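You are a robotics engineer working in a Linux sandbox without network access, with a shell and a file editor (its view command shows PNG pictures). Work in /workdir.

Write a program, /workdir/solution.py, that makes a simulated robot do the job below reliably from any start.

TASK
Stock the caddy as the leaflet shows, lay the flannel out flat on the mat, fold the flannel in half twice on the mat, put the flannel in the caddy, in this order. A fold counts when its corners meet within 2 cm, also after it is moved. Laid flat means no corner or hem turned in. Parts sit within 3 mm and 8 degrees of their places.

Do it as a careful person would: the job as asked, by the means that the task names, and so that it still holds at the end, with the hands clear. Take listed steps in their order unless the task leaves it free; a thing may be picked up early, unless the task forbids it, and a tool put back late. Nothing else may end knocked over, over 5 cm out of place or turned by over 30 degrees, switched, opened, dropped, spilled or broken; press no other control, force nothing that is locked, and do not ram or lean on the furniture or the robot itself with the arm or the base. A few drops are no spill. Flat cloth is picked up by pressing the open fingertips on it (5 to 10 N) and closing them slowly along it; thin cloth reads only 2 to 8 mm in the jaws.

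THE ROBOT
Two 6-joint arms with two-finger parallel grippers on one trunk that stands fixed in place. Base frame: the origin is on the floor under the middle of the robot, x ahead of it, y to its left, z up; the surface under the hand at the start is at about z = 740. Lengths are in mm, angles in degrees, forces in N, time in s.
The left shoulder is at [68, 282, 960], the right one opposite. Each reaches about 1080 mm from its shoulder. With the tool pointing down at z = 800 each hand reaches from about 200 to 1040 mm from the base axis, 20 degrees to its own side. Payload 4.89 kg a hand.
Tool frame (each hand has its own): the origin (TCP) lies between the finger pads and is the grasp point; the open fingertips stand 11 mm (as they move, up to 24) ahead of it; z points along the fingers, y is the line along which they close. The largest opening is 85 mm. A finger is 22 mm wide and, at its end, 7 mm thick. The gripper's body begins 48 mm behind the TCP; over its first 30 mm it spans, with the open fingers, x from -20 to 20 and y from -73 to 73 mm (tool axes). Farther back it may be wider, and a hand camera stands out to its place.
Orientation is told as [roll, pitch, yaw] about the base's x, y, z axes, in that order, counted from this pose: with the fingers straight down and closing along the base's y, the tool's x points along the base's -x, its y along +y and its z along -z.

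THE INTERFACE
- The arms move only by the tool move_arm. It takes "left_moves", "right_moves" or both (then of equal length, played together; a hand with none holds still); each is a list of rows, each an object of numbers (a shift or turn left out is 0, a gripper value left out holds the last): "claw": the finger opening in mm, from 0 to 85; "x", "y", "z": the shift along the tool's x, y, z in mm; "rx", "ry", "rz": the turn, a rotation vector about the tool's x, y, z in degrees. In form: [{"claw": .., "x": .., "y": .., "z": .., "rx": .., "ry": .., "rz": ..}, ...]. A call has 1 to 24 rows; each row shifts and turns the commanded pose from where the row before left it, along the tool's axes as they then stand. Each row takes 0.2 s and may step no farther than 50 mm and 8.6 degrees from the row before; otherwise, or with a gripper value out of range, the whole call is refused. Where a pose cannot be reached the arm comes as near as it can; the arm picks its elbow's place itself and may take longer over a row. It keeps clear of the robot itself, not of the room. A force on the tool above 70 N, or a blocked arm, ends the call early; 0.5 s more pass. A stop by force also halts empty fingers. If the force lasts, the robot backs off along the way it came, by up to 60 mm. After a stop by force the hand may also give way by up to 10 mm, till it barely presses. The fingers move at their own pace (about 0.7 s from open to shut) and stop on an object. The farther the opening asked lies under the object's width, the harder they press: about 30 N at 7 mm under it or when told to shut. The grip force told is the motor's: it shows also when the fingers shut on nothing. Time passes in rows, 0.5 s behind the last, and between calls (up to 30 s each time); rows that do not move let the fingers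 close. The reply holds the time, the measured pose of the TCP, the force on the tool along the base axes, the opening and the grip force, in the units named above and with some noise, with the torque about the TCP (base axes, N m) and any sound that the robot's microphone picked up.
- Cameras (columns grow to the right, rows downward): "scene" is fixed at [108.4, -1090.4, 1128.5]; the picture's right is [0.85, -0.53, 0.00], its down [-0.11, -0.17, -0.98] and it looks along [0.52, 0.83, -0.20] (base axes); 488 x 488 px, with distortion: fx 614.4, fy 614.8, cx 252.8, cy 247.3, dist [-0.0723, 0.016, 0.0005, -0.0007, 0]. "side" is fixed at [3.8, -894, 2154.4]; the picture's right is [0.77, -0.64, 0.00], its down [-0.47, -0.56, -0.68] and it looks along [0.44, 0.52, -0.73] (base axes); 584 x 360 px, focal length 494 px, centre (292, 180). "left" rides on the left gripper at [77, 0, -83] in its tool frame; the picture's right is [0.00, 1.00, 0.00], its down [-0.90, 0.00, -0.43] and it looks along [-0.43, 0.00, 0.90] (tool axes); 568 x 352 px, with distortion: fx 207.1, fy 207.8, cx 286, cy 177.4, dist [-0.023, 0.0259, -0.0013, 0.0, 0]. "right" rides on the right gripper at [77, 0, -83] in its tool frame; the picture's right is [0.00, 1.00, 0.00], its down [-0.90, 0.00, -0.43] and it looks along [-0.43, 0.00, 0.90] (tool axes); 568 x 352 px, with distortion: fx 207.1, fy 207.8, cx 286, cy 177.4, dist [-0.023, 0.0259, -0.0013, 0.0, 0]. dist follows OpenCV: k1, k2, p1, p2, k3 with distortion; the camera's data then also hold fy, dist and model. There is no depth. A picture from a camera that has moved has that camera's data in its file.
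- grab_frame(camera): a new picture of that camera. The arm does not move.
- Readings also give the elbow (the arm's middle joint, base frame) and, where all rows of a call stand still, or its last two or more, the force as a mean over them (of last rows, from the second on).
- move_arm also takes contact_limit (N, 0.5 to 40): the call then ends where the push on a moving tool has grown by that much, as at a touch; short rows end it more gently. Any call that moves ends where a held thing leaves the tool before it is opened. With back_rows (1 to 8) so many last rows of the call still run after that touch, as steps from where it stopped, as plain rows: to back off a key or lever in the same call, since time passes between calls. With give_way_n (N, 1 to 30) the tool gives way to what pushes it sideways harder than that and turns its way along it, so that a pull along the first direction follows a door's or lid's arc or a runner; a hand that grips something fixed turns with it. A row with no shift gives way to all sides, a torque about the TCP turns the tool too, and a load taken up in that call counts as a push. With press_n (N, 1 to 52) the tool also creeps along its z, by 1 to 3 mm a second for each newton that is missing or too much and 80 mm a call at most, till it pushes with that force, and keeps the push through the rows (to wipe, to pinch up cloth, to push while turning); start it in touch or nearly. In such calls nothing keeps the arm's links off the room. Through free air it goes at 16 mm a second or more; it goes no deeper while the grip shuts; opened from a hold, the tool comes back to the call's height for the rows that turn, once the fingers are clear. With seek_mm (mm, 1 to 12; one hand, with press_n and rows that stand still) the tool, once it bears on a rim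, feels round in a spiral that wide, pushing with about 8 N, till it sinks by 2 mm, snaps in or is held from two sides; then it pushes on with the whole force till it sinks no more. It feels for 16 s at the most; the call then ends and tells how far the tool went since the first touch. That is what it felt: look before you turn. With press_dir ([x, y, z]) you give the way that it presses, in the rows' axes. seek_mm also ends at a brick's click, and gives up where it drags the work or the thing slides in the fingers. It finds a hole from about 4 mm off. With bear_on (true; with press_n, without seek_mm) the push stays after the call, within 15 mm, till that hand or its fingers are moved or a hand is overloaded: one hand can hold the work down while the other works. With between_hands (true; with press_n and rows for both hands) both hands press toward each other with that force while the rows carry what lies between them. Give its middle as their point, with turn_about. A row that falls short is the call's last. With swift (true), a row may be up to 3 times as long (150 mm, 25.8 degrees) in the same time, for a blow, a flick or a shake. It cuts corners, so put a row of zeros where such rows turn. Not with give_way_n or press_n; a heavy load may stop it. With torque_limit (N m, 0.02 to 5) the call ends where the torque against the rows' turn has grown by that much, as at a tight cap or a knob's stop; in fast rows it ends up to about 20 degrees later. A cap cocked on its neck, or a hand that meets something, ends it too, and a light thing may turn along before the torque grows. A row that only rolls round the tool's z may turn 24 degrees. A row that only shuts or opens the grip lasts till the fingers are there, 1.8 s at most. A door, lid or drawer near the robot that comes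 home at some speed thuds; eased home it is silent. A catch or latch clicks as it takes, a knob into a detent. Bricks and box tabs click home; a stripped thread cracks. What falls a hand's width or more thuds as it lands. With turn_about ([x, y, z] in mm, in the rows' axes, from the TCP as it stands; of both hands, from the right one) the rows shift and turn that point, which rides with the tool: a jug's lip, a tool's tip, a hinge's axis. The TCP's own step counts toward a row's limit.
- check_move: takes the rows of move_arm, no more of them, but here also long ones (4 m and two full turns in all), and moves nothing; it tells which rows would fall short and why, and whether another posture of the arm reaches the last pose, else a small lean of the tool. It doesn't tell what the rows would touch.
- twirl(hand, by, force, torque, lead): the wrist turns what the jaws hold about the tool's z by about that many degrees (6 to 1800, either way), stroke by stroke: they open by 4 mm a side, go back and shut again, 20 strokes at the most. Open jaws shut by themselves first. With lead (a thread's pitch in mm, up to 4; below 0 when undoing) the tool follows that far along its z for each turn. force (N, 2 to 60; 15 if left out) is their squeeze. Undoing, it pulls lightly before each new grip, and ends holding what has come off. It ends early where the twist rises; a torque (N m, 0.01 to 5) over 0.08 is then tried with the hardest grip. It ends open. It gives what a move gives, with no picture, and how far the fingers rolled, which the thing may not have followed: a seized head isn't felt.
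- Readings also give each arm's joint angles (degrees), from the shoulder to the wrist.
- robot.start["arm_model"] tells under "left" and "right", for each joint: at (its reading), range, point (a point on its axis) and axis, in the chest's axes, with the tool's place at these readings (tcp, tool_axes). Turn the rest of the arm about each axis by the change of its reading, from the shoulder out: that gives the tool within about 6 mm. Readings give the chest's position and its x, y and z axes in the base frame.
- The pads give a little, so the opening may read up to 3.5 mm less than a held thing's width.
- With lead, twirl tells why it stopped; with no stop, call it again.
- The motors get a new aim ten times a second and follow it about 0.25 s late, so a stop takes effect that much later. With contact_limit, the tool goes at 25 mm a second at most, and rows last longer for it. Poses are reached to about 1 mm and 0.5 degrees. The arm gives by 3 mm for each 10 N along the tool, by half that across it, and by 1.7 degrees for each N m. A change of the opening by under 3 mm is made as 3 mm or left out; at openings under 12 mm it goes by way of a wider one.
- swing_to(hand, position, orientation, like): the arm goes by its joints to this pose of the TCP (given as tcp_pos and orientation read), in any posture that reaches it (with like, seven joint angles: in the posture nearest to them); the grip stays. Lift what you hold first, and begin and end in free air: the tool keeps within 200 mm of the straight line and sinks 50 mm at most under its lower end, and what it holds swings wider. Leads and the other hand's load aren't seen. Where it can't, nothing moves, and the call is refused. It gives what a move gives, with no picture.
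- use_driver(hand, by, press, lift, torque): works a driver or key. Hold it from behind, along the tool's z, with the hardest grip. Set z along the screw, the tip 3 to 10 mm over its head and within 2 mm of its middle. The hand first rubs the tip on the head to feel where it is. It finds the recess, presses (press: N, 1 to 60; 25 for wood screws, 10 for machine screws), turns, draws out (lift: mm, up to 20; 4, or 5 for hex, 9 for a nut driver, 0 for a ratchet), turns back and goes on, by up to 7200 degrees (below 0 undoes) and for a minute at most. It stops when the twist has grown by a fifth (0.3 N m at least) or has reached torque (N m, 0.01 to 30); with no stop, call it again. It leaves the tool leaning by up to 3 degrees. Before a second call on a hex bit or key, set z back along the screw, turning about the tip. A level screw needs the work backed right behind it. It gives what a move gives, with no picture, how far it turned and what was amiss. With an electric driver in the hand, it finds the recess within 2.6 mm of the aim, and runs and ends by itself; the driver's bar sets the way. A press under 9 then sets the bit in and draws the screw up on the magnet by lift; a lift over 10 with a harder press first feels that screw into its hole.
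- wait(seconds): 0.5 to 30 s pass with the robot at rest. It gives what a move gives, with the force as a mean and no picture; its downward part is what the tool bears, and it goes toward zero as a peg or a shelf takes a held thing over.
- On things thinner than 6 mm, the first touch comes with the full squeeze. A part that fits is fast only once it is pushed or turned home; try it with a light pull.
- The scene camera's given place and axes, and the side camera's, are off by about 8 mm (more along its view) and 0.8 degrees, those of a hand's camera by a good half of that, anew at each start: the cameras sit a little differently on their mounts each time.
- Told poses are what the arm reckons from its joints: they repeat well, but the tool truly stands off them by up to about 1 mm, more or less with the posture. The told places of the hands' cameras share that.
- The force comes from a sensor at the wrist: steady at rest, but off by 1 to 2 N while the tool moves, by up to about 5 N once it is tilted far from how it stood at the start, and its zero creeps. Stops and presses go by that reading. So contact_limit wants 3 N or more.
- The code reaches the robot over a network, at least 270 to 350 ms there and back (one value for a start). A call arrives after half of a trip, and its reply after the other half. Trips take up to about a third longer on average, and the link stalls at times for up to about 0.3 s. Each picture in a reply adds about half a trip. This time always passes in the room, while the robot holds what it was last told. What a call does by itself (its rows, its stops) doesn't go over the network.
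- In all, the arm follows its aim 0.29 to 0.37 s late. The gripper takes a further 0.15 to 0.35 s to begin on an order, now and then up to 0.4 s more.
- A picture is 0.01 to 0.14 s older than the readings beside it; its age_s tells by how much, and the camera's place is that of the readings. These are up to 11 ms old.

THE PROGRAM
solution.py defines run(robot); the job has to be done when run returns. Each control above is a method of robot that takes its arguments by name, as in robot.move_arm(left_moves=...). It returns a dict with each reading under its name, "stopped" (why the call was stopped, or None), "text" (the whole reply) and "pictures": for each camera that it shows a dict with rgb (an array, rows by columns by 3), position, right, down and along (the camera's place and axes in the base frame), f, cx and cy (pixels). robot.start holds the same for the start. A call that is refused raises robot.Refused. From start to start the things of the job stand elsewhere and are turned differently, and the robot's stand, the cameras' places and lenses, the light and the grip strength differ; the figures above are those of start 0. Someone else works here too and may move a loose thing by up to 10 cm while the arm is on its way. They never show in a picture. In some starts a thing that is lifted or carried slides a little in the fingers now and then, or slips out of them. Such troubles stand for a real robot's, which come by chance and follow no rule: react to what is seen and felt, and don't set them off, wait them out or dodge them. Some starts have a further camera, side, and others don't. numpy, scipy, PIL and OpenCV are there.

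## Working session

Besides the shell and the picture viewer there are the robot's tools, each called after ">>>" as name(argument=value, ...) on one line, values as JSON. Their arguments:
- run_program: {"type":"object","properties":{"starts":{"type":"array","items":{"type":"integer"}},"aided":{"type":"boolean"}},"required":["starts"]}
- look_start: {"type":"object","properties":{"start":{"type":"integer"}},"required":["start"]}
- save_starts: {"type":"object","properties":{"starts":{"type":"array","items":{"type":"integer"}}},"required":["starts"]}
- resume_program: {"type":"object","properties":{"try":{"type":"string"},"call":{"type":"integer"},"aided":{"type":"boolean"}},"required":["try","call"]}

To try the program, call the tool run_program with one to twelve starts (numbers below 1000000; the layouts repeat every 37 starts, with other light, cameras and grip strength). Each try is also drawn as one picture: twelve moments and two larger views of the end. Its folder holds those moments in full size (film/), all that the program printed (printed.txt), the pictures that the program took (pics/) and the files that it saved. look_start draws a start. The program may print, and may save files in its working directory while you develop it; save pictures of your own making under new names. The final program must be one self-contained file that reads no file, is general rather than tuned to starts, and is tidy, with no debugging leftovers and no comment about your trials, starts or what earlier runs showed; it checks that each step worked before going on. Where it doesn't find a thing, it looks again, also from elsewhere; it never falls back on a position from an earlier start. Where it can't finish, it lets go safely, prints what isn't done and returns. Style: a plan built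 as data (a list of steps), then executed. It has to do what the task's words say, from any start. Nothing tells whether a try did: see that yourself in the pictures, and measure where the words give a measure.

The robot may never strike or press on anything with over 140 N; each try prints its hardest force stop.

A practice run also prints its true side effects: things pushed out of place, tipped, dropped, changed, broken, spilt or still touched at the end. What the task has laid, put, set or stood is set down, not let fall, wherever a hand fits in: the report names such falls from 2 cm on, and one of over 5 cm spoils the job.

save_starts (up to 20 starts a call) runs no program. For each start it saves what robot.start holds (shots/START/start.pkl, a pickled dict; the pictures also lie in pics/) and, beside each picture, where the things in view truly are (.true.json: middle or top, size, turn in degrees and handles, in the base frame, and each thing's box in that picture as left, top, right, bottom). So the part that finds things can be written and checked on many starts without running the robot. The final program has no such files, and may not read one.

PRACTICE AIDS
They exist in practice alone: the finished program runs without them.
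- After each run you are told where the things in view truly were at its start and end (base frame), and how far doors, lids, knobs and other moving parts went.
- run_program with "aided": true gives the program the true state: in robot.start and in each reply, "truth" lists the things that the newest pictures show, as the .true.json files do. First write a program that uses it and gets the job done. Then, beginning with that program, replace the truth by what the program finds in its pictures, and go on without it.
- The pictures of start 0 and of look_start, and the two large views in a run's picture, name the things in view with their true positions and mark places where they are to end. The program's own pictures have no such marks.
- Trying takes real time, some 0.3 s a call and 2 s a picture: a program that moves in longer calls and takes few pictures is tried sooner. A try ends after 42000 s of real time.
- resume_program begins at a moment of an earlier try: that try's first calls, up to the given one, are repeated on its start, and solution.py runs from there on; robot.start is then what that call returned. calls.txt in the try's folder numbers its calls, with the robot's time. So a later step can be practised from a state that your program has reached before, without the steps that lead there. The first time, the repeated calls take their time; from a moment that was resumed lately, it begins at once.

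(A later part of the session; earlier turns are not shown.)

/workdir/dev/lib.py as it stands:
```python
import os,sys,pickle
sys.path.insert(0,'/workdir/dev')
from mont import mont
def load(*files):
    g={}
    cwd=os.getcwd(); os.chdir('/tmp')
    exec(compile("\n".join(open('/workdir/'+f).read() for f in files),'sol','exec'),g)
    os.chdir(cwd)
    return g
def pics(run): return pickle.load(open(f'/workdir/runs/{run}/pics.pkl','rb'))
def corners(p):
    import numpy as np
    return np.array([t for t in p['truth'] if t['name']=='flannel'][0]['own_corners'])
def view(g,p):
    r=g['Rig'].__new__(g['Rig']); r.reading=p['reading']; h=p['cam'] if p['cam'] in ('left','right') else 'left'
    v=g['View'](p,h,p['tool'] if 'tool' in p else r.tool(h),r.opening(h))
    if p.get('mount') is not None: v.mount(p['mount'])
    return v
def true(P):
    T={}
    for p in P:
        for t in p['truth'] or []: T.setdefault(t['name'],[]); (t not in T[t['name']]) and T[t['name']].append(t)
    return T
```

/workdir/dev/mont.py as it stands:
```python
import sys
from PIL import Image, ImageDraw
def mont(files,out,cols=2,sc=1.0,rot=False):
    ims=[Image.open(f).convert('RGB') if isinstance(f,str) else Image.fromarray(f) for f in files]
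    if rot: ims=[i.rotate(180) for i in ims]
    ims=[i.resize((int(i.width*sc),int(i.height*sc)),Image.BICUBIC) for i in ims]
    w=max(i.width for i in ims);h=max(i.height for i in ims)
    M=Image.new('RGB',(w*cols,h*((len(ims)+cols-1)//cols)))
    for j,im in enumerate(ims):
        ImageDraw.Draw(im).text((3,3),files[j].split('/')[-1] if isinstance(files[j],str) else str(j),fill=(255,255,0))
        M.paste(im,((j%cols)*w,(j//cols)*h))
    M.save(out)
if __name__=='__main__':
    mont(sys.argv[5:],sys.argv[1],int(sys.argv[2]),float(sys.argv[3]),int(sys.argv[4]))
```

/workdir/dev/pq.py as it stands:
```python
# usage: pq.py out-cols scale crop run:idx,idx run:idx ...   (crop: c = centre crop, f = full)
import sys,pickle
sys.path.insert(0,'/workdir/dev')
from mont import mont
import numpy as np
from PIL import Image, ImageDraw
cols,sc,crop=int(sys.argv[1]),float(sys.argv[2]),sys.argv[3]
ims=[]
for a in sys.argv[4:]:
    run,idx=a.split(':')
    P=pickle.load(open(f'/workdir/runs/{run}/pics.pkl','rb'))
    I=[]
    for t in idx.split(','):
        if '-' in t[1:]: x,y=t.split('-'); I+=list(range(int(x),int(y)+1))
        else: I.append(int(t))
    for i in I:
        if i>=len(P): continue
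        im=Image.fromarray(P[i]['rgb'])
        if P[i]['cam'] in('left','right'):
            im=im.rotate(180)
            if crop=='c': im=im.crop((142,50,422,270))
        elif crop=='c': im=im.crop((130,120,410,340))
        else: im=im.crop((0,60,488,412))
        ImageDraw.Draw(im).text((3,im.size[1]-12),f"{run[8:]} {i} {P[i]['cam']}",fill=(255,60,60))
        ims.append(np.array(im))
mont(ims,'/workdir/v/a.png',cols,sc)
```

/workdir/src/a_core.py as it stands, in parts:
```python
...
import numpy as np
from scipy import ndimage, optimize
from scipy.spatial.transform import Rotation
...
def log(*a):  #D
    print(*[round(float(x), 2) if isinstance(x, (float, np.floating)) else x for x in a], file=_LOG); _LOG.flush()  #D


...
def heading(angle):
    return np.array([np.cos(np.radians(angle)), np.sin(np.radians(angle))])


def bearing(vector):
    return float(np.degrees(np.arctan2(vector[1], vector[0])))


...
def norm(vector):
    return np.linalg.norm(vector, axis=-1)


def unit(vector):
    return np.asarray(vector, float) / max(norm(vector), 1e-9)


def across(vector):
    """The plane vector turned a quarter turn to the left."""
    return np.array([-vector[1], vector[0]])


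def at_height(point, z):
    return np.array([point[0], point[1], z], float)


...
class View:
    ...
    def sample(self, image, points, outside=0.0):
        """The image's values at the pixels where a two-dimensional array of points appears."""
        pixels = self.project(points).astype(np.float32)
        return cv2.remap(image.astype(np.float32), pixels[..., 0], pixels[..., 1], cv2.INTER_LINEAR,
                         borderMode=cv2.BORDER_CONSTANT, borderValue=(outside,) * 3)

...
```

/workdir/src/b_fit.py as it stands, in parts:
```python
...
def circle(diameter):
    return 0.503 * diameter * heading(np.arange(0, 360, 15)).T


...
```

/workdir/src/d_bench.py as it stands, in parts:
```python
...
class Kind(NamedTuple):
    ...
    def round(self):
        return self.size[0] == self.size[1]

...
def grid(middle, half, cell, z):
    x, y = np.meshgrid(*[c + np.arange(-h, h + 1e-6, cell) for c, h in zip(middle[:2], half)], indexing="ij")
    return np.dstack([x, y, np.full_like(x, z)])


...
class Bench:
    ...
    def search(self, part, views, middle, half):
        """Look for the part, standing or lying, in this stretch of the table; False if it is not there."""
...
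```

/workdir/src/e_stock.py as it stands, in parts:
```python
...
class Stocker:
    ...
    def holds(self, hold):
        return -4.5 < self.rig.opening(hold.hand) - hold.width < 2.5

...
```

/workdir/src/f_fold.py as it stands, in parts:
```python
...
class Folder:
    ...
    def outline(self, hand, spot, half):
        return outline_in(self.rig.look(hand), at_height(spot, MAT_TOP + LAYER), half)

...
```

View /workdir/v/a.png

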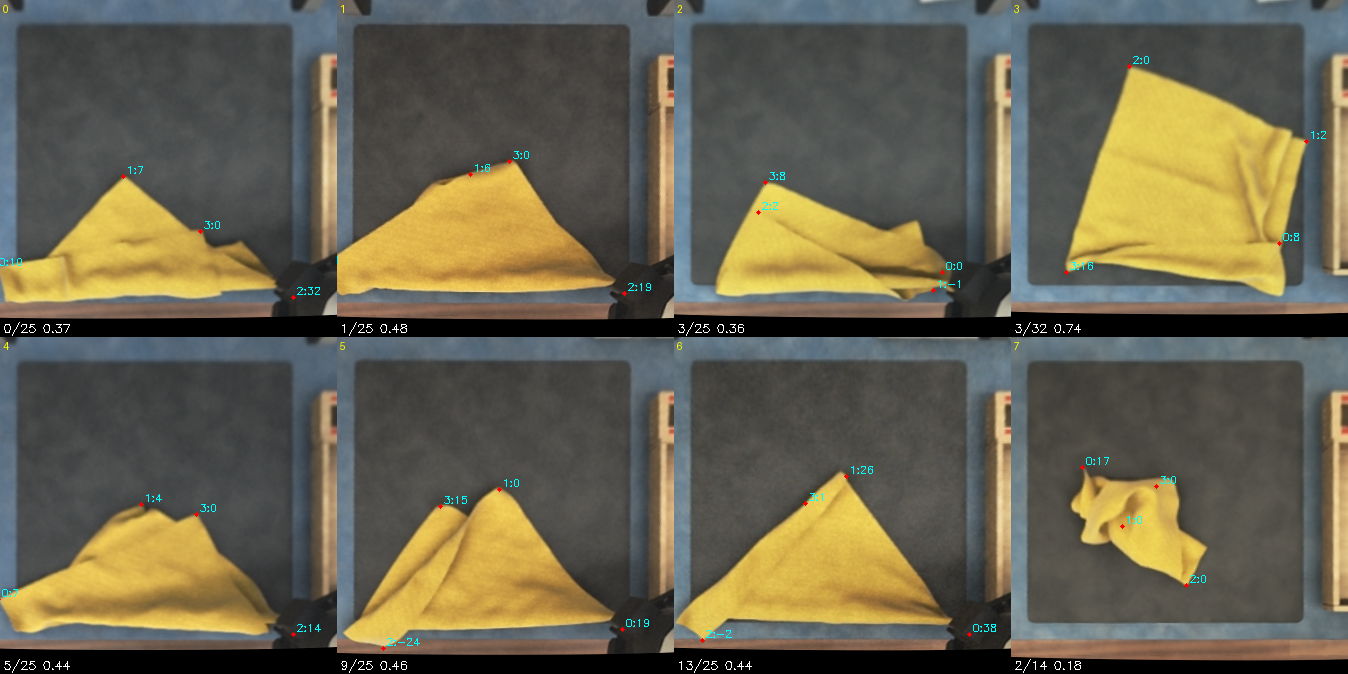

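```bash
cd /workdir; cat dev/exp6.py; grep -vE '^   (t |pic)' runs/017_start1/log.txt | cut -c1-160; python3 -c "
import pickle
P=pickle.load(open('runs/017_start1/pics.pkl','rb')); print(len(P),[p['cam'][0] for p in P])"
```

```text
def truth_of(rig, cam="left"):
    rig.look(cam)
    fl = [t for t in _PICS[-1]["truth"] if t["name"] == "flannel"]
    return np.array(fl[0]["own_corners"]) if fl else None


def named(cs):
    return [c[:2].astype(float) for c in (cs[np.argmin(cs @ [1, 1, 0])], cs[np.argmin(cs @ [1, -1, 0])], cs[np.argmax(cs @ [1, -1, 0])], cs[np.argmax(cs @ [1, 1, 0])])]


def run(robot):
    robot.start.update(robot.wait(seconds=0.5))
    try:
        job(Rig(robot))
    finally:
        pickle.dump(_PICS, open("pics.pkl", "wb"))


def trial(rig, name, p, along, inward, outer, inner, yaw0, force=7.0, steps=(), hand="left", hold=6):
    """outer, inner: pad faces, measured inward from the hem"""
    log("TRIAL", name, outer, inner, force)
    W = inner - outer
    yaw = yaw0 + wrap(bearing(along) - yaw0, 180)
    def at(p, rise): return pose(at_height(p + (inner + outer) / 2 * inward, 745 + tip_ahead(W) + rise), yaw)
    rig.move({hand: [at_least(rig.aim[hand], 830), at(p, 60)]}, claw={hand: W})
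    rig.grip({hand: [85]})
    o = lying_outline(rig.look(hand), at_height(p, 744), 90)
    near = o[(np.abs((o - p) @ along) < 8) & (norm(o - p) < 30)]
    p = p + np.median((near - p) @ inward) * inward
    rig.move({hand: [at(p, 45), at(p, 35), at(p, 25), at(p, 12), at(p, 4)]}, claw={hand: W})
    for w in steps:
        rig.grip({hand: [w + (W - w) * (w == steps[0])] * 3 + [w]} if w == steps[0] else {hand: [w, w]}, press_n=force)
        rig.look(hand)
    rig.grip({hand: [0, 0] if steps else [W, W, W, W / 2, 0, 0]}, press_n=force)
    rig.look(hand)
    q = rig.aim[hand]
    rig.move({hand: [shifted(q, 25 * UP), shifted(q, at_height(25 * inward, 50))]})
    log("HELD", name, rig.opening(hand))
    if rig.opening(hand) > 0.6:
        rig.robot.wait(seconds=hold)
        rig.look(hand)
        rig.move({hand: [shifted(q, at_height(-3 * inward, 5))]}, step=25)
    rig.grip({hand: [30]})
    rig.move({hand: [shifted(q, 50 * UP)]}, claw={hand: 85} if 0 else None)
    return truth_of(rig, hand)


def job(rig):
    rig.mounts["left"] = np.array([7.46, 2.62, -0.79, 0.47, -0.32, 0.49])
    rig.grip({"left": [40], "right": [40]})
    rig.move({"left": [shifted(rig.aim["left"], (-20, 20, 60))], "right": [shifted(rig.aim["right"], (-20, -20, 80))]})
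    rig.move({"right": [pose((560, -200, 950))]})
    nr, nl, fr, fl = named(truth_of(rig))
    X, Y = np.eye(2)
    nr, nl, fr, fl = named(trial(rig, "a", nr + 9 * X, X, Y, -4, 30, 0, steps=(26, 18, 10)))
    nr, nl, fr, fl = named(trial(rig, "b", 0.6 * nr + 0.4 * fr, X, Y, -4, 20, 0))
    nr, nl, fr, fl = named(trial(rig, "c", 0.3 * nr + 0.7 * fr, X, Y, -4, 42, 0, steps=(34, 22, 10)))
    nr, nl, fr, fl = named(trial(rig, "d", 0.6 * nl + 0.4 * fl, X, -Y, 5, 45, 0))
    nr, nl, fr, fl = named(trial(rig, "e", 0.3 * nl + 0.7 * fl, X, -Y, -4, 28, 0, force=4.0))
    rig.move({"left": [pose((790, 290, 1000))]}, claw={"left": 85})
    rig.look("left")
TRIAL a -4 30 7.0
HELD a 2.8
TRIAL b -4 20 7.0
HELD b 8.4
TRIAL c -4 42 7.0
HELD c 3.1
TRIAL d 5 45 7.0
HELD d 2.5
TRIAL e -4 28 4.0
   ASTRAY left [851.9 413.5 828.3   0.    0.    0. ] ["left joints allow a turn about the tool's z of: [160.0, -180.0]"]
HELD e 2.5
28 ['l', 'l', 'l', 'l', 'l', 'l', 'l', 'l', 'l', 'l', 'l', 'l', 'l', 'l', 'l', 'l', 'l', 'l', 'l', 'l', 'l', 'l', 'l', 'l', 'l', 'l', 'l', 'l']
```

```bash
cd /workdir; python3 dev/pq.py 6 0.9 c 017_start1:0-27
```

```text
(no output)
```

View /workdir/v/a.png

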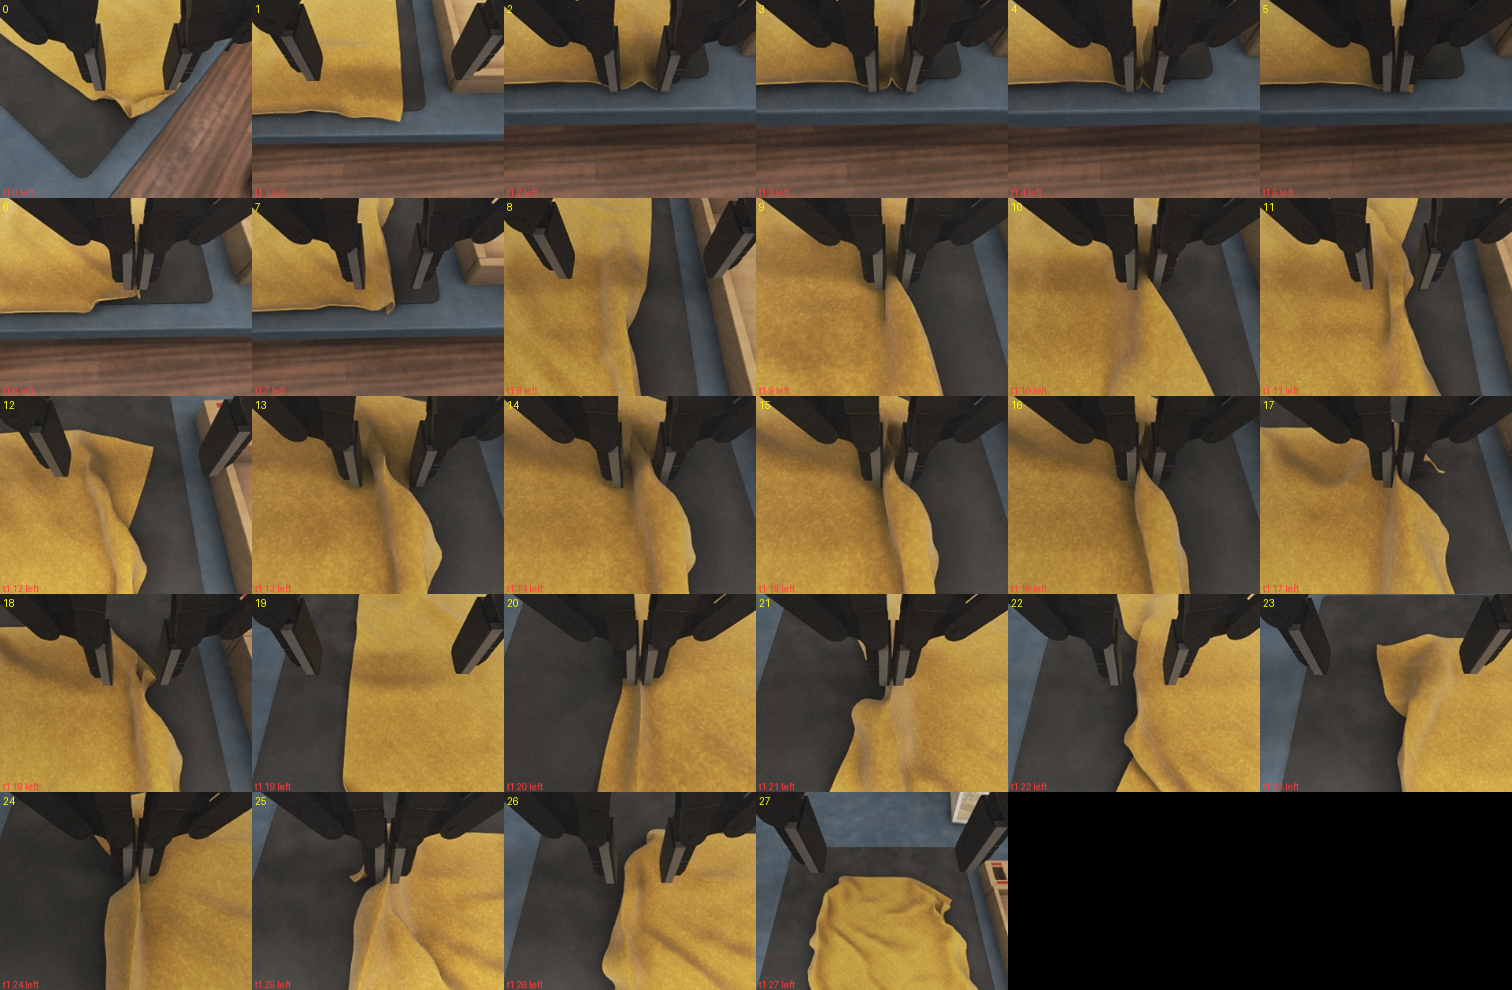

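```bash
cd /workdir; ls dev/*.py | tr '\n' ' '; sed -n 1,200p runs/007_start1/log.txt | tail -n 42 | cut -c1-230
```

```text
dev/base0.py dev/cam.py dev/exp1.py dev/exp2.py dev/exp3.py dev/exp4.py dev/exp5.py dev/exp6.py dev/exp7.py dev/lib.py dev/mont.py dev/ov.py dev/ovs.py dev/pm.py dev/pq.py dev/pz.py dev/t1.py dev/t10.py dev/t11.py dev/t12.py dev/t13.py dev/t14.py dev/t15.py dev/t16.py dev/t17.py dev/t18.py dev/t2.py dev/t20.py dev/t21.py dev/t22.py dev/t23.py dev/t24.py dev/t25.py dev/t26.py dev/t3.py dev/t4.py dev/t5.py dev/t6.py dev/t7.py dev/t8.py dev/t9.py dev/tv.py dev/xc.py dev/zc.py    ASTRAY left [ 735.   434.7 1148.2    0.     0.   -45. ] ["left joints allow a turn about the tool's z of: [110.0, -230.0]"]
   t 47.6 w 20 n 11   L [ 765.8  343.6 1005.7  -11.5  -64.7 -100.2] F[ 1.6  0.3 -0.4] o85.2 g0.1
   pic 10 left [[727, 169, 1232], [718, 150, 1083], [758, 191, 930], [724, 164, 1022]] 1301.0 0.11
view -100 length 321.0 tip [ 650.1  192.  1020.2] out 86.78
   t 50.3 w 13 n 5   L [ 699.6  342.9 1005.2   13.7  -64.5  -78. ] F[ 2.3  0.9 -0.7] o85.2 g0.1
   pic 11 left [[727, 169, 1232], [718, 149, 1083], [757, 194, 930], [725, 165, 1022]] 1301.0 0.11
view -78 length 324.0 tip [ 644.1  157.  1029.2] out 93.56
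   t 52.8 w 11 n 5   L [ 640.   317.6 1005.1   36.4  -54.7  -56.2] F[ 2.2  0.9 -1.2] o85.2 g0.0
   pic 12 left [[727, 169, 1232], [718, 149, 1083], [757, 193, 930], [725, 165, 1022]] 1301.0 0.11
view -56 length 322.0 tip [ 662.3  127.1 1037.7] out 88.37
pairs (array([ 647.6,  187.3, 1022. ]), np.float64(0.9040815892530091)) (array([ 646.7,  180.2, 1024.5]), np.float64(0.09341914745757655))
   t 57.0 w 24 n 14   L [ 644.2  180.2 1037.3   65.6   -2.8   -2.6] F[ 1.7  1.9 -1.1] o50.5 g0.0
   pic 13 left [[727, 169, 1232], [719, 149, 1083], [757, 193, 930], [727, 164, 1022]] 1301.0 0.11
   t 63.5 w 49 n 1   L [ 644.3  180.4 1037.1   65.6   -3.    -2.7] F[ 1.6  2.5 -1.3] o2.8 g5.6
   pic 14 left [[727, 169, 1232], [719, 150, 1083], [760, 194, 930], [739, 172, 1023]] 1301.0 0.09
span 237.6
   pic 15 scene [[727, 170, 1232], [719, 150, 1083], [760, 194, 930], [739, 172, 1023]] 1301.0 0.09
   t 67.9 w 29 n 11   R [ 728.6  170.  1146.5   22.7   20.2   41.5] F[ 1.1 -0.6 -0.3] o1.9 g9.6 L [ 734.8  374.  1118.2    0.1    0.1  -50.3] F[ 0.1 -0.1 -0.3] o2.8 g5.4
   t 70.5 w 21 n 4   R [ 836.5  124.1 1089.7   21.1   14.9   50. ] F[ 0.8 -1.  -0.9] o1.9 g9.3 L [ 842.5  360.6 1090.3    0.1    0.2  -50.2] F[ 0.2  0.  -0.7] o2.8 g5.3
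   pic 16 scene [[835, 117, 1052], [848, 107, 898], [818, 392, 898], [855, 349, 993]] 1120.0 0.16
   t 75.9 w 40 n 15   R [668.5 128.6 785.2   0.2  -0.1  49.8] F[0.5 0.4 0.3] o1.9 g9.6 L [666.2 361.7 785.7  -0.1   0.2 -50.2] F[0.7 0.2 0. ] o2.8 g5.2
   t 78.6 w 37 n 1   L [667.3 361.6 784.8  -0.1   0.2 -50.2] F[0.2 0.2 0.3] o40.0 g0.1
   t 80.1 w 21 n 2   L [646.7 380.7 844.9   0.    0.1 -50.2] F[ 0.   0.4 -0.3] o40.0 g0.1
   t 82.5 w 25 n 7   L [ 822.3  304.  1082.2    0.     0.4   -0.1] F[-0.2  0.1 -0.6] o85.2 g0.0
   pic 17 left [[655, 112, 753], [885, 127, 743], [833, 414, 743], [735, 374, 745]] 813.0 0.57
D [885. 127. 743.] [-0.8  0.7]
   t 86.0 w 36 n 10   L [869.1 140.1 768.1   0.1   0.2 -41.6] F[-0.1  0.2 -0.1] o50.5 g0.0
   pic 18 left [[655, 112, 753], [885, 127, 743], [833, 414, 743], [735, 374, 745]] 813.0 0.57
   t 94.3 w 66 n 7 {'press_n': 7, 'press_dir': [np.float64(-0.0), np.float64(-0.0), np.float64(1.0)]}  L [871.4 141.9 767.2   0.5   0.5 -41.4] F[3.7 3.3 6.7] o5.9 g3.3
   pic 19 left [[655, 112, 753], [879, 132, 743], [833, 414, 743], [735, 375, 744]] 813.0 0.57
   t 98.2 w 20 n 11   R [ 726.2  125.8 1105.8    7.8    6.1   49.9] F[ 0.3  2.4 -1. ] o1.9 g8.7 L [ 728.6  383.3 1101.3   -0.5   -0.5  -49.8] F[ 0.2 -2.5 -0.1] o2.5 g29.9
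   t 100.0 w 10 n 3   R [ 835.5  126.2 1088.    21.    14.9   50.3] F[ 0.2  9.4 -1.6] o2.5 g9.8 L [ 843.   397.6 1085.8   -0.6   -0.9  -49.8] F[ 0.4 -9.6  1. ] o2.5 g30.0
   ASTRAY left [ 842.6  401.  1090.     0.     0.   -50. ] ["left joints allow a turn about the tool's z of: [110.0, -230.0]", "right joints allow a turn about the tool's z of: [190.0, -150.0]"]
   pic 20 scene [[832, 123, 1090], [851, 388, 1061], [848, 380, 771], [874, 110, 807]] 1104.0 0.1
   t 104.6 w 28 n 16   R [667.5 131.1 770.5   0.1   0.3  50.2] F[-0.6 10.7 -0.3] o2.5 g10.7 L [667.6 405.5 769.3   0.5  -0.1 -50. ] F[ 2.1 -9.7  1.8] o2.5 g30.0
   pic 21 left [[667, 132, 781], [675, 396, 745], [939, 440, 752], [945, 131, 746]] 781.0 0.9
   pic 22 right [[667, 132, 781], [675, 396, 745], [939, 440, 752], [945, 131, 746]] 781.0 0.9
   t 109.0 w 23 n 1   L [666.6 404.1 769.9   0.5  -0.5 -49.9] F[ 0.1  0.2 -0.5] o40.3 g0.0 R [666.9 133.5 771.7   0.    0.6  50.4] F[ 0.3  0.2 -0.2] o40.0 g0.1
   t 110.4 w 9 n 2   L [648.2 428.1 828.2   0.4   0.5 -50.4] F[ 0.1  0.3 -0.5] o40.3 g0.1 R [648.  107.7 848.8   0.2   0.2  49.9] F[ 0.3  0.7 -0.6] o40.0 g0.2
   ASTRAY left [647. 421. 829.   0.   0. -50.] ["left joints allow a turn about the tool's z of: [110.0, -240.0]", "right joints allow a turn about the tool's z of: [190.0, -150.0]"]
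   t 113.9 w 9 n 8   L [ 825.2  305.3 1080.6   -0.4    0.1    0.1] F[-0.3  0.4 -1.2] o84.9 g0.1
   pic 23 left [[631, 133, 741], [650, 427, 769], [936, 442, 752], [943, 132, 746]] 769.0 0.98
```

```bash
cd /workdir/dev; python3 ovs.py 4 150 1.2 018_start0:0 018_start1:0 018_start2:0 018_start3:0 018_start5:0 018_start8:0 018_start9:0 018_start13:0 018_start14:0 018_start17:0 018_start18:0 018_start24:0; grep -h '^LAY' ../runs/018_start{1,5,13,17}/log.txt
```

```text
LAY 90.0 171.56 302.0 {'left': np.float64(23.999999999999996), 'right': np.float64(58.0)}
LAY 90.0 159.66 302.0 {'left': np.float64(14.0), 'right': np.float64(44.0)}
LAY 0.0 232.47 302.0 {'left': np.float64(0.0), 'right': np.float64(40.0)}
LAY 90.0 73.76 302.0 {'left': np.float64(15.999999999999998), 'right': np.float64(46.0)}
LAY 90.0 125.34 302.0 {'left': np.float64(28.0), 'right': np.float64(52.00000000000001)}
LAY 0.0 220.55 302.0 {'left': np.float64(10.0), 'right': np.float64(38.0)}
LAY 90.0 150.68 302.0 {'left': np.float64(14.0), 'right': np.float64(54.0)}
```

View /workdir/v/a.png

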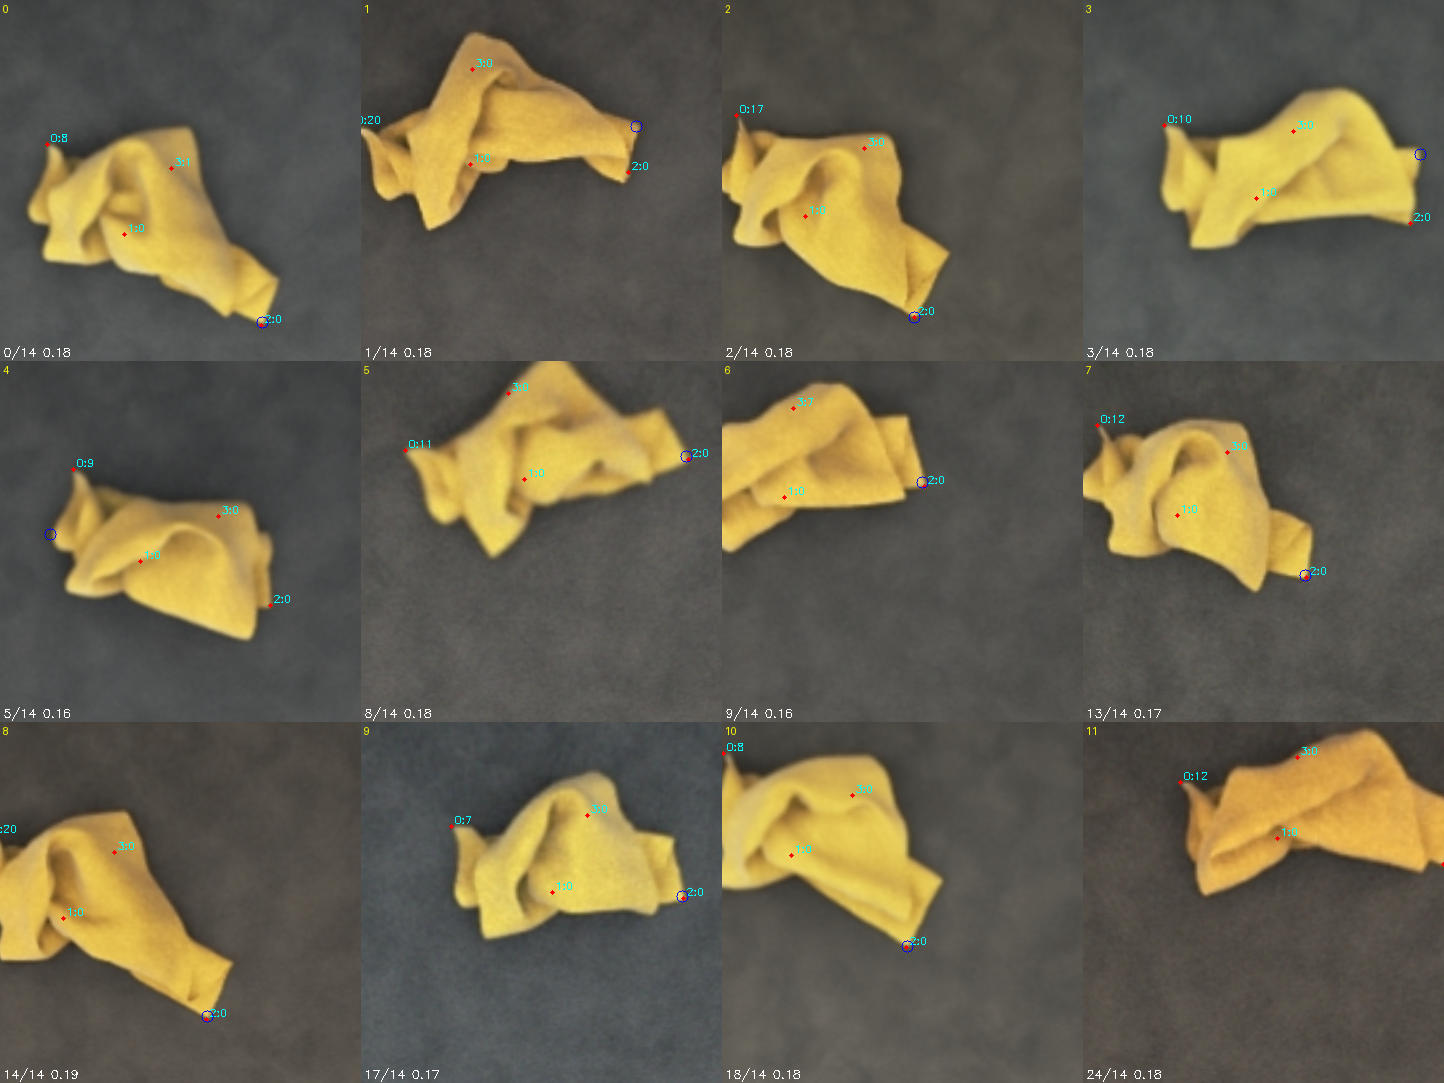

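```bash
cd /workdir; cp src/c_see.py dev/c_see_v2.txt; cp src/f_fold.py dev/f_fold_v2.txt
sed -i 's/^from scipy import ndimage, optimize$/from scipy import ndimage, optimize, spatial/' src/a_core.py
cat > src/c_see.py <<'E'


# ---------------------------------------------------------------- seeing the flannel

CLOTH, LAYER = 300.0, 3.0


def cloth_mask(view):
    """The pixels that show the yellow flannel."""
    rgb = cv2.GaussianBlur(view.rgb, (0, 0), 0.7)
    red, green, blue = np.moveaxis(np.log(rgb + 4), -1, 0)
    amount = (rgb[..., 0] + rgb[..., 1]) / 2 - rgb[..., 2]
    mask = ((green - blue) - 0.6 * np.abs(red - green) > 0.38) & (amount > 12)
    inner = ndimage.binary_erosion(mask, iterations=2)
    return inner | (mask & (amount > 0.45 * ndimage.maximum_filter(amount, 5)))


def outline_in(view, middle, half):
    """The flannel's outline on the level plane through middle, as plane points."""
    points = grid(middle, (half, half), 1.0, middle[2])
    patch = ndimage.binary_opening(view.sample(cloth_mask(view), points) > 0.5)
    contours = cv2.findContours(patch.astype(np.uint8), cv2.RETR_EXTERNAL, cv2.CHAIN_APPROX_NONE)[0]
    best = max(contours, key=cv2.contourArea, default=None)
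    if best is None or cv2.contourArea(best) < 600:
        raise Mishap
    return points[best[:, 0, 1], best[:, 0, 0], :2]


def extreme(points, angle, band=1.5):
    reach = points @ heading(angle)
    return points[reach > reach.max() - band].mean(axis=0)


def coverage(outline):
    """The share of the open flannel's area that this outline holds."""
    return cv2.contourArea(outline.astype(np.float32)) / CLOTH ** 2


class Tip(NamedTuple):
    """A point of the flannel's outline, and the direction from there into the cloth."""
    point: np.ndarray
    inward: float

    def refound(self, outline, reach=45.0):
        """The same tip on this outline."""
        near = outline[norm(outline - self.point) < reach]
        if len(near) < 20:
            raise Mishap
        return self._replace(point=extreme(near, self.inward + 180))


def tip_at(outline, point):
    """The tip at this point of the outline; it points along the middle between its two sides."""
    near = outline[norm(outline - point) < 45] - point
    return Tip(point, bearing((near / np.maximum(norm(near), 10)[:, None]).sum(axis=0)))


def slimmest_tip(outline, allowed):
    """The allowed tip that has the least cloth round it."""
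    hull = cv2.convexHull(outline.astype(np.float32))[:, 0].astype(float)
    spots = np.mgrid[-60:61:6, -60:61:6].reshape(2, -1).T
    spots, contour = spots[norm(spots) <= 60], outline.astype(np.float32)

    def bulk(point):
        return 1000 * (not allowed(point)) + sum(cv2.pointPolygonTest(contour, tuple(map(float, spot)), False) > 0 for spot in point + spots)

    return tip_at(outline, min(hull, key=bulk))


def corners_of(outline, yaw):
    """The corners of an outline that lies about square to the yaw: near right, far right, far left, near left."""
    return np.array([extreme(outline, yaw + angle) for angle in (225, 315, 45, 135)])


def misfit(outline, corners):
    """How far the sides between the corners are from the outline, for 30 points on each side."""
    sides = np.linspace(corners, np.roll(corners, -1, axis=0), 30, axis=1)
    return spatial.cKDTree(outline).query(sides)[0]


def best_hem(outline, favoured):
    """The right and the left end of the side that looks most like a whole hem with open cloth behind it."""
    def flaw(yaw):
        right, left = corners_of(outline, yaw)[[0, 3]]
        along = unit(left - right)
        square = (right + left) / 2 + CLOTH * np.array([[0, -0.5], [1, -0.5], [1, 0.5], [0, 0.5]]) @ [-across(along), along]
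        gaps, fading = misfit(outline, square), np.linspace(1, 0, 30)
        ends = np.abs(norm(left - right) - CLOTH)
        return gaps[3].mean() + gaps[0] @ fading / 15 + gaps[2] @ fading[::-1] / 15 + ends / 3 - 2 * along @ heading(favoured + 90)

    yaw = min(np.arange(0, 360, 10), key=flaw)
    log("BEST", yaw, [round(flaw(yaw + k * 90), 1) for k in range(4)])  #D
    return corners_of(outline, yaw)[[0, 3]]
E
cat > dev/t27.py <<'E'
from lib import *
import numpy as np, cv2, re
g=load('src/a_core.py','src/b_fit.py','src/d_bench.py','src/c_see.py'); globals().update(g)
g['log']=lambda *a: print(*a)
ims=[]; half=230; sc=0.6
for a in sys.argv[2:]:
    r,sel=a.split(':'); P=pics(r); L=open(f'../runs/{r}/log.txt').read()
    cal=eval(re.search(r'calibration \S+ (\[.*\])',L).group(1)); m=np.array(cal[12:14])+[-20,-20]
    for i in map(int,sel.split(',')):
        v=view(g,P[i]); pts=grid(m,(half,half),1/sc,745.)
        im=v.sample(v.rgb,pts)[::-1,::-1]
        im=np.ascontiguousarray(np.clip(im*230/np.percentile(im[...,0],97),0,255).astype(np.uint8))
        px=lambda q:(int(sc*(half-(q[1]-m[1]))),int(sc*(half-(q[0]-m[0]))))
        fl=[t for t in P[i]['truth'] or [] if t['name']=='flannel']
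        for k,p in enumerate(np.array(fl[0]['own_corners'])):
            cv2.circle(im,px(v.position+(p-v.position)*(745-v.position[2])/(p[2]-v.position[2])),2,(255,0,0),-1)
        o=outline_in(v,at_height(m,745),300)
        print(r,i,round(coverage(o),2),fl[0]['lies_open'],end=' ')
        if coverage(o)>0.42:
            e=best_hem(o,180); cv2.line(im,px(e[0]),px(e[1]),(0,0,255),1)
        else:
            t=slimmest_tip(o,lambda p:True); cv2.line(im,px(t.point),px(t.point+30*heading(t.inward)),(0,0,255),1); print()
        ims.append(im)
mont(ims,'/workdir/v/a.png',int(sys.argv[1]),1.0)
E
cd dev; python3 t27.py 6 018_start1:37,14 018_start5:32,41,14 018_start13:36,14 018_start17:37,14 018_start14:32,41,14 018_start24:36,14 016_start3:32 016_start1:25 016_start9:25 018_start0:14 018_start2:14 018_start3:14 018_start8:14 018_start9:14 018_start18:14
```

```text
018_start1 37 0.57 0.53 BEST 120 [np.float64(56.8), np.float64(138.6), np.float64(91.0), np.float64(177.1)]
018_start1 14 0.16 0.18 
018_start5 32 0.67 0.63 BEST 300 [np.float64(37.9), np.float64(174.3), np.float64(45.5), np.float64(102.2)]
018_start5 41 0.81 0.75 BEST 200 [np.float64(14.8), np.float64(89.7), np.float64(57.4), np.float64(71.8)]
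018_start5 14 0.15 0.16 
018_start13 36 0.81 0.73 BEST 190 [np.float64(28.7), np.float64(99.3), np.float64(73.2), np.float64(59.6)]
018_start13 14 0.17 0.17 
018_start17 37 0.55 0.52 BEST 240 [np.float64(49.2), np.float64(231.4), np.float64(104.7), np.float64(199.8)]
018_start17 14 0.16 0.17 
018_start14 32 0.6 0.53 BEST 290 [np.float64(71.4), np.float64(194.4), np.float64(88.5), np.float64(172.0)]
018_start14 41 0.55 0.49 BEST 180 [np.float64(90.1), np.float64(141.3), np.float64(101.2), np.float64(142.3)]
018_start14 14 0.2 0.19 
018_start24 36 0.49 0.46 BEST 170 [np.float64(81.9), np.float64(148.9), np.float64(111.7), np.float64(176.5)]
018_start24 14 0.19 0.18 
016_start3 32 0.81 0.74 BEST 10 [np.float64(29.9), np.float64(95.3), np.float64(54.5), np.float64(38.8)]
016_start1 25 0.49 0.48 BEST 180 [np.float64(80.4), np.float64(328.4), np.float64(111.0), np.float64(139.7)]
016_start9 25 0.49 0.46 BEST 210 [np.float64(84.0), np.float64(338.5), np.float64(101.4), np.float64(114.9)]
018_start0 14 0.16 0.18 
018_start2 14 0.19 0.18 
018_start3 14 0.19 0.18 
018_start8 14 0.19 0.18 
018_start9 14 0.18 0.16 
018_start18 14 0.2 0.18 
```

View /workdir/v/a.png

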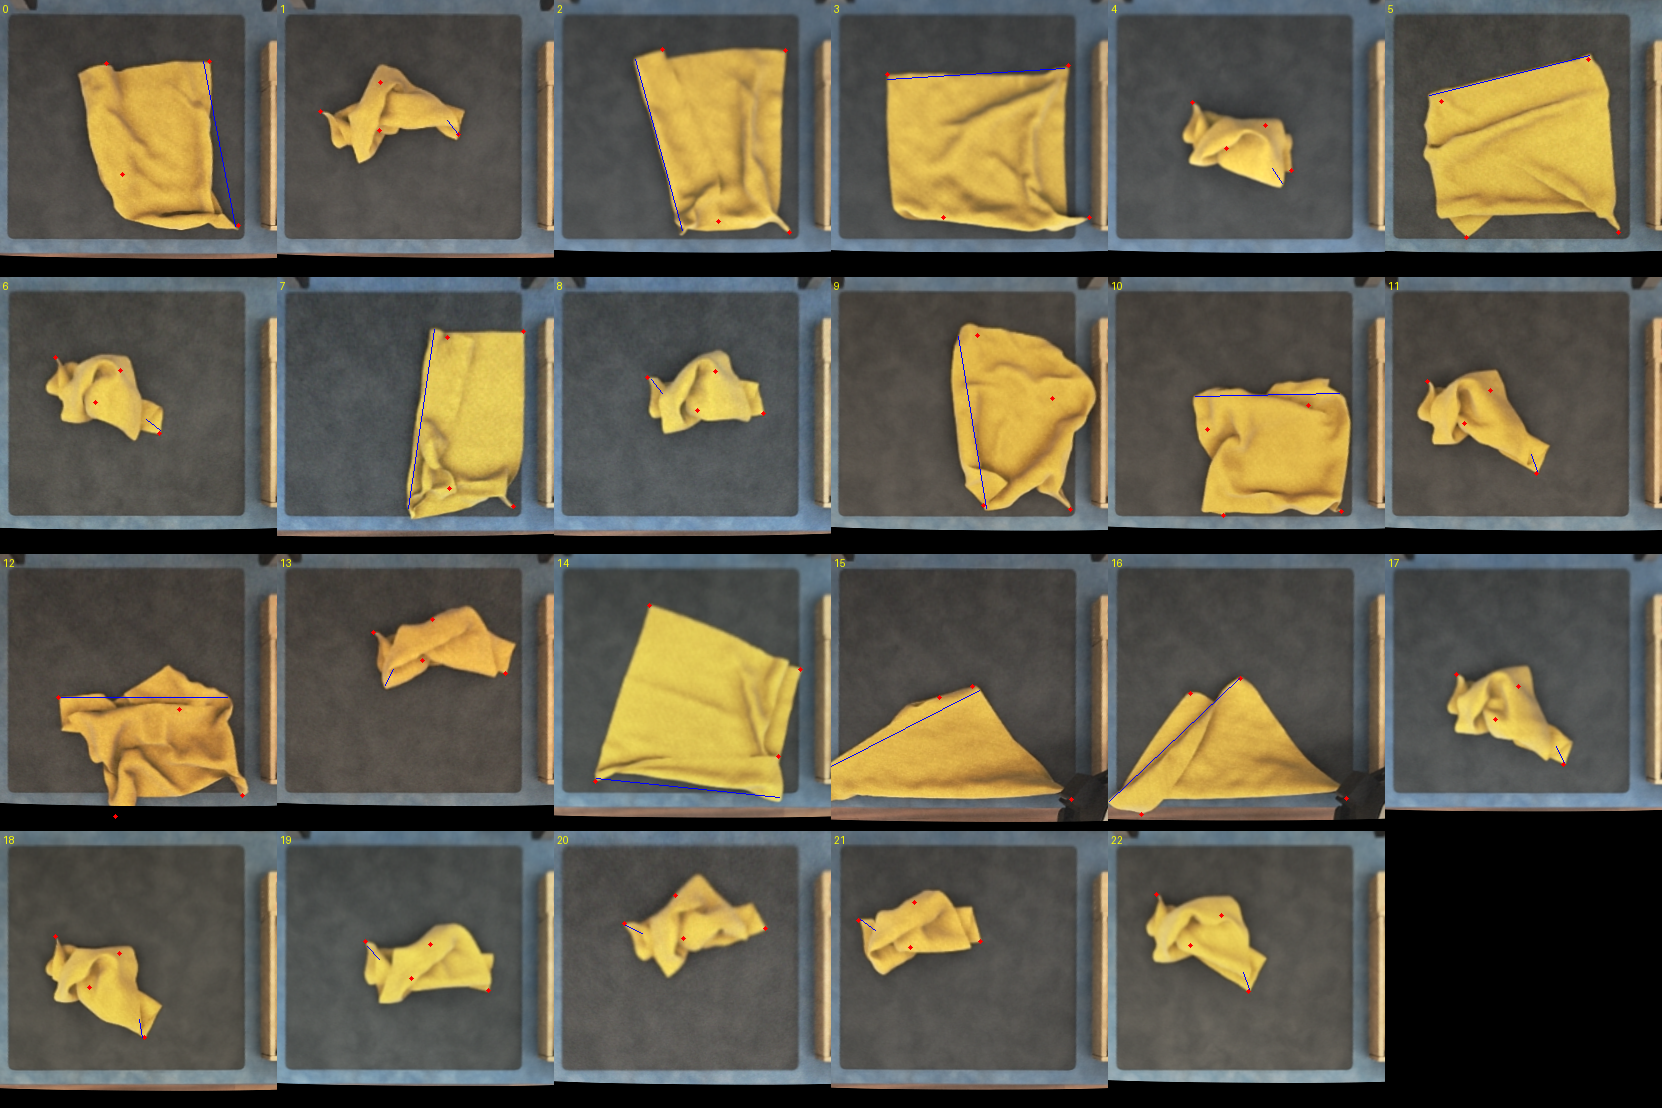

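```bash
cd /workdir/dev; cat > t28.py <<'E'
from lib import *
import numpy as np, cv2, re, json
g=load('src/a_core.py','src/b_fit.py','src/d_bench.py','src/c_see.py'); globals().update(g)
data=[]
for s in (0,1,2,3,5,8,9,13,14,17,18,24):
    P=pics(f'018_start{s}'); v=view(g,P[14]); data.append((f'r{s}',v,corners(P[14])))
for s in range(27):
    st=pickle.load(open(f'../shots/{s}/start.pkl','rb'))
    p=dict(st['pictures']['left'],cam='left',reading=st); v=view(g,p)
    T=json.load(open([f'../shots/{s}/pics/'+f for f in os.listdir(f'../shots/{s}/pics') if f.endswith('left.true.json')][0]))['things']
    fl=[t for t in T if t['name']=='flannel']
    if fl: data.append((f's{s}',v,np.array(fl[0]['own_corners'])))
def sharp(o,R):
    hull=cv2.convexHull(o.astype(np.float32))[:,0].astype(float)
    sp=np.mgrid[-R:R+1:2,-R:R+1:2].reshape(2,-1).T; sp=sp[norm(sp)<=R]; c=o.astype(np.float32)
    b=[np.mean([cv2.pointPolygonTest(c,tuple(map(float,q)),False)>0 for q in p+sp]) for p in hull]
    return hull,np.array(b)
for R in (12,16,20,26,34):
    res=[]
    for n,v,c in data:
        try: o=outline_in(v,at_height(c.mean(0),745),260)
        except Exception: continue
        cp=(v.position+(c-v.position)*((745-v.position[2])/(c[:,2]-v.position[2]))[:,None])[:,:2]
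        h,b=sharp(o,R); d=norm(cp-h[b.argmin()]); k=d.argmin()
        res.append(f"{k if d[k]<20 else '-'}")
    print(R,''.join(res))
E
python3 t28.py
```

```text
12 00-0002-200-0000---0-02-0000-00-02-000-
16 0020000-200-0000---0-0200000-00-02-000-
20 0020000-200-0020-0-0-0200-00-00-020000-
26 0220-00--00-00200000-0200-00-00-0200002
34 0220-00--00-00-0000--0200-0--0000200002
```

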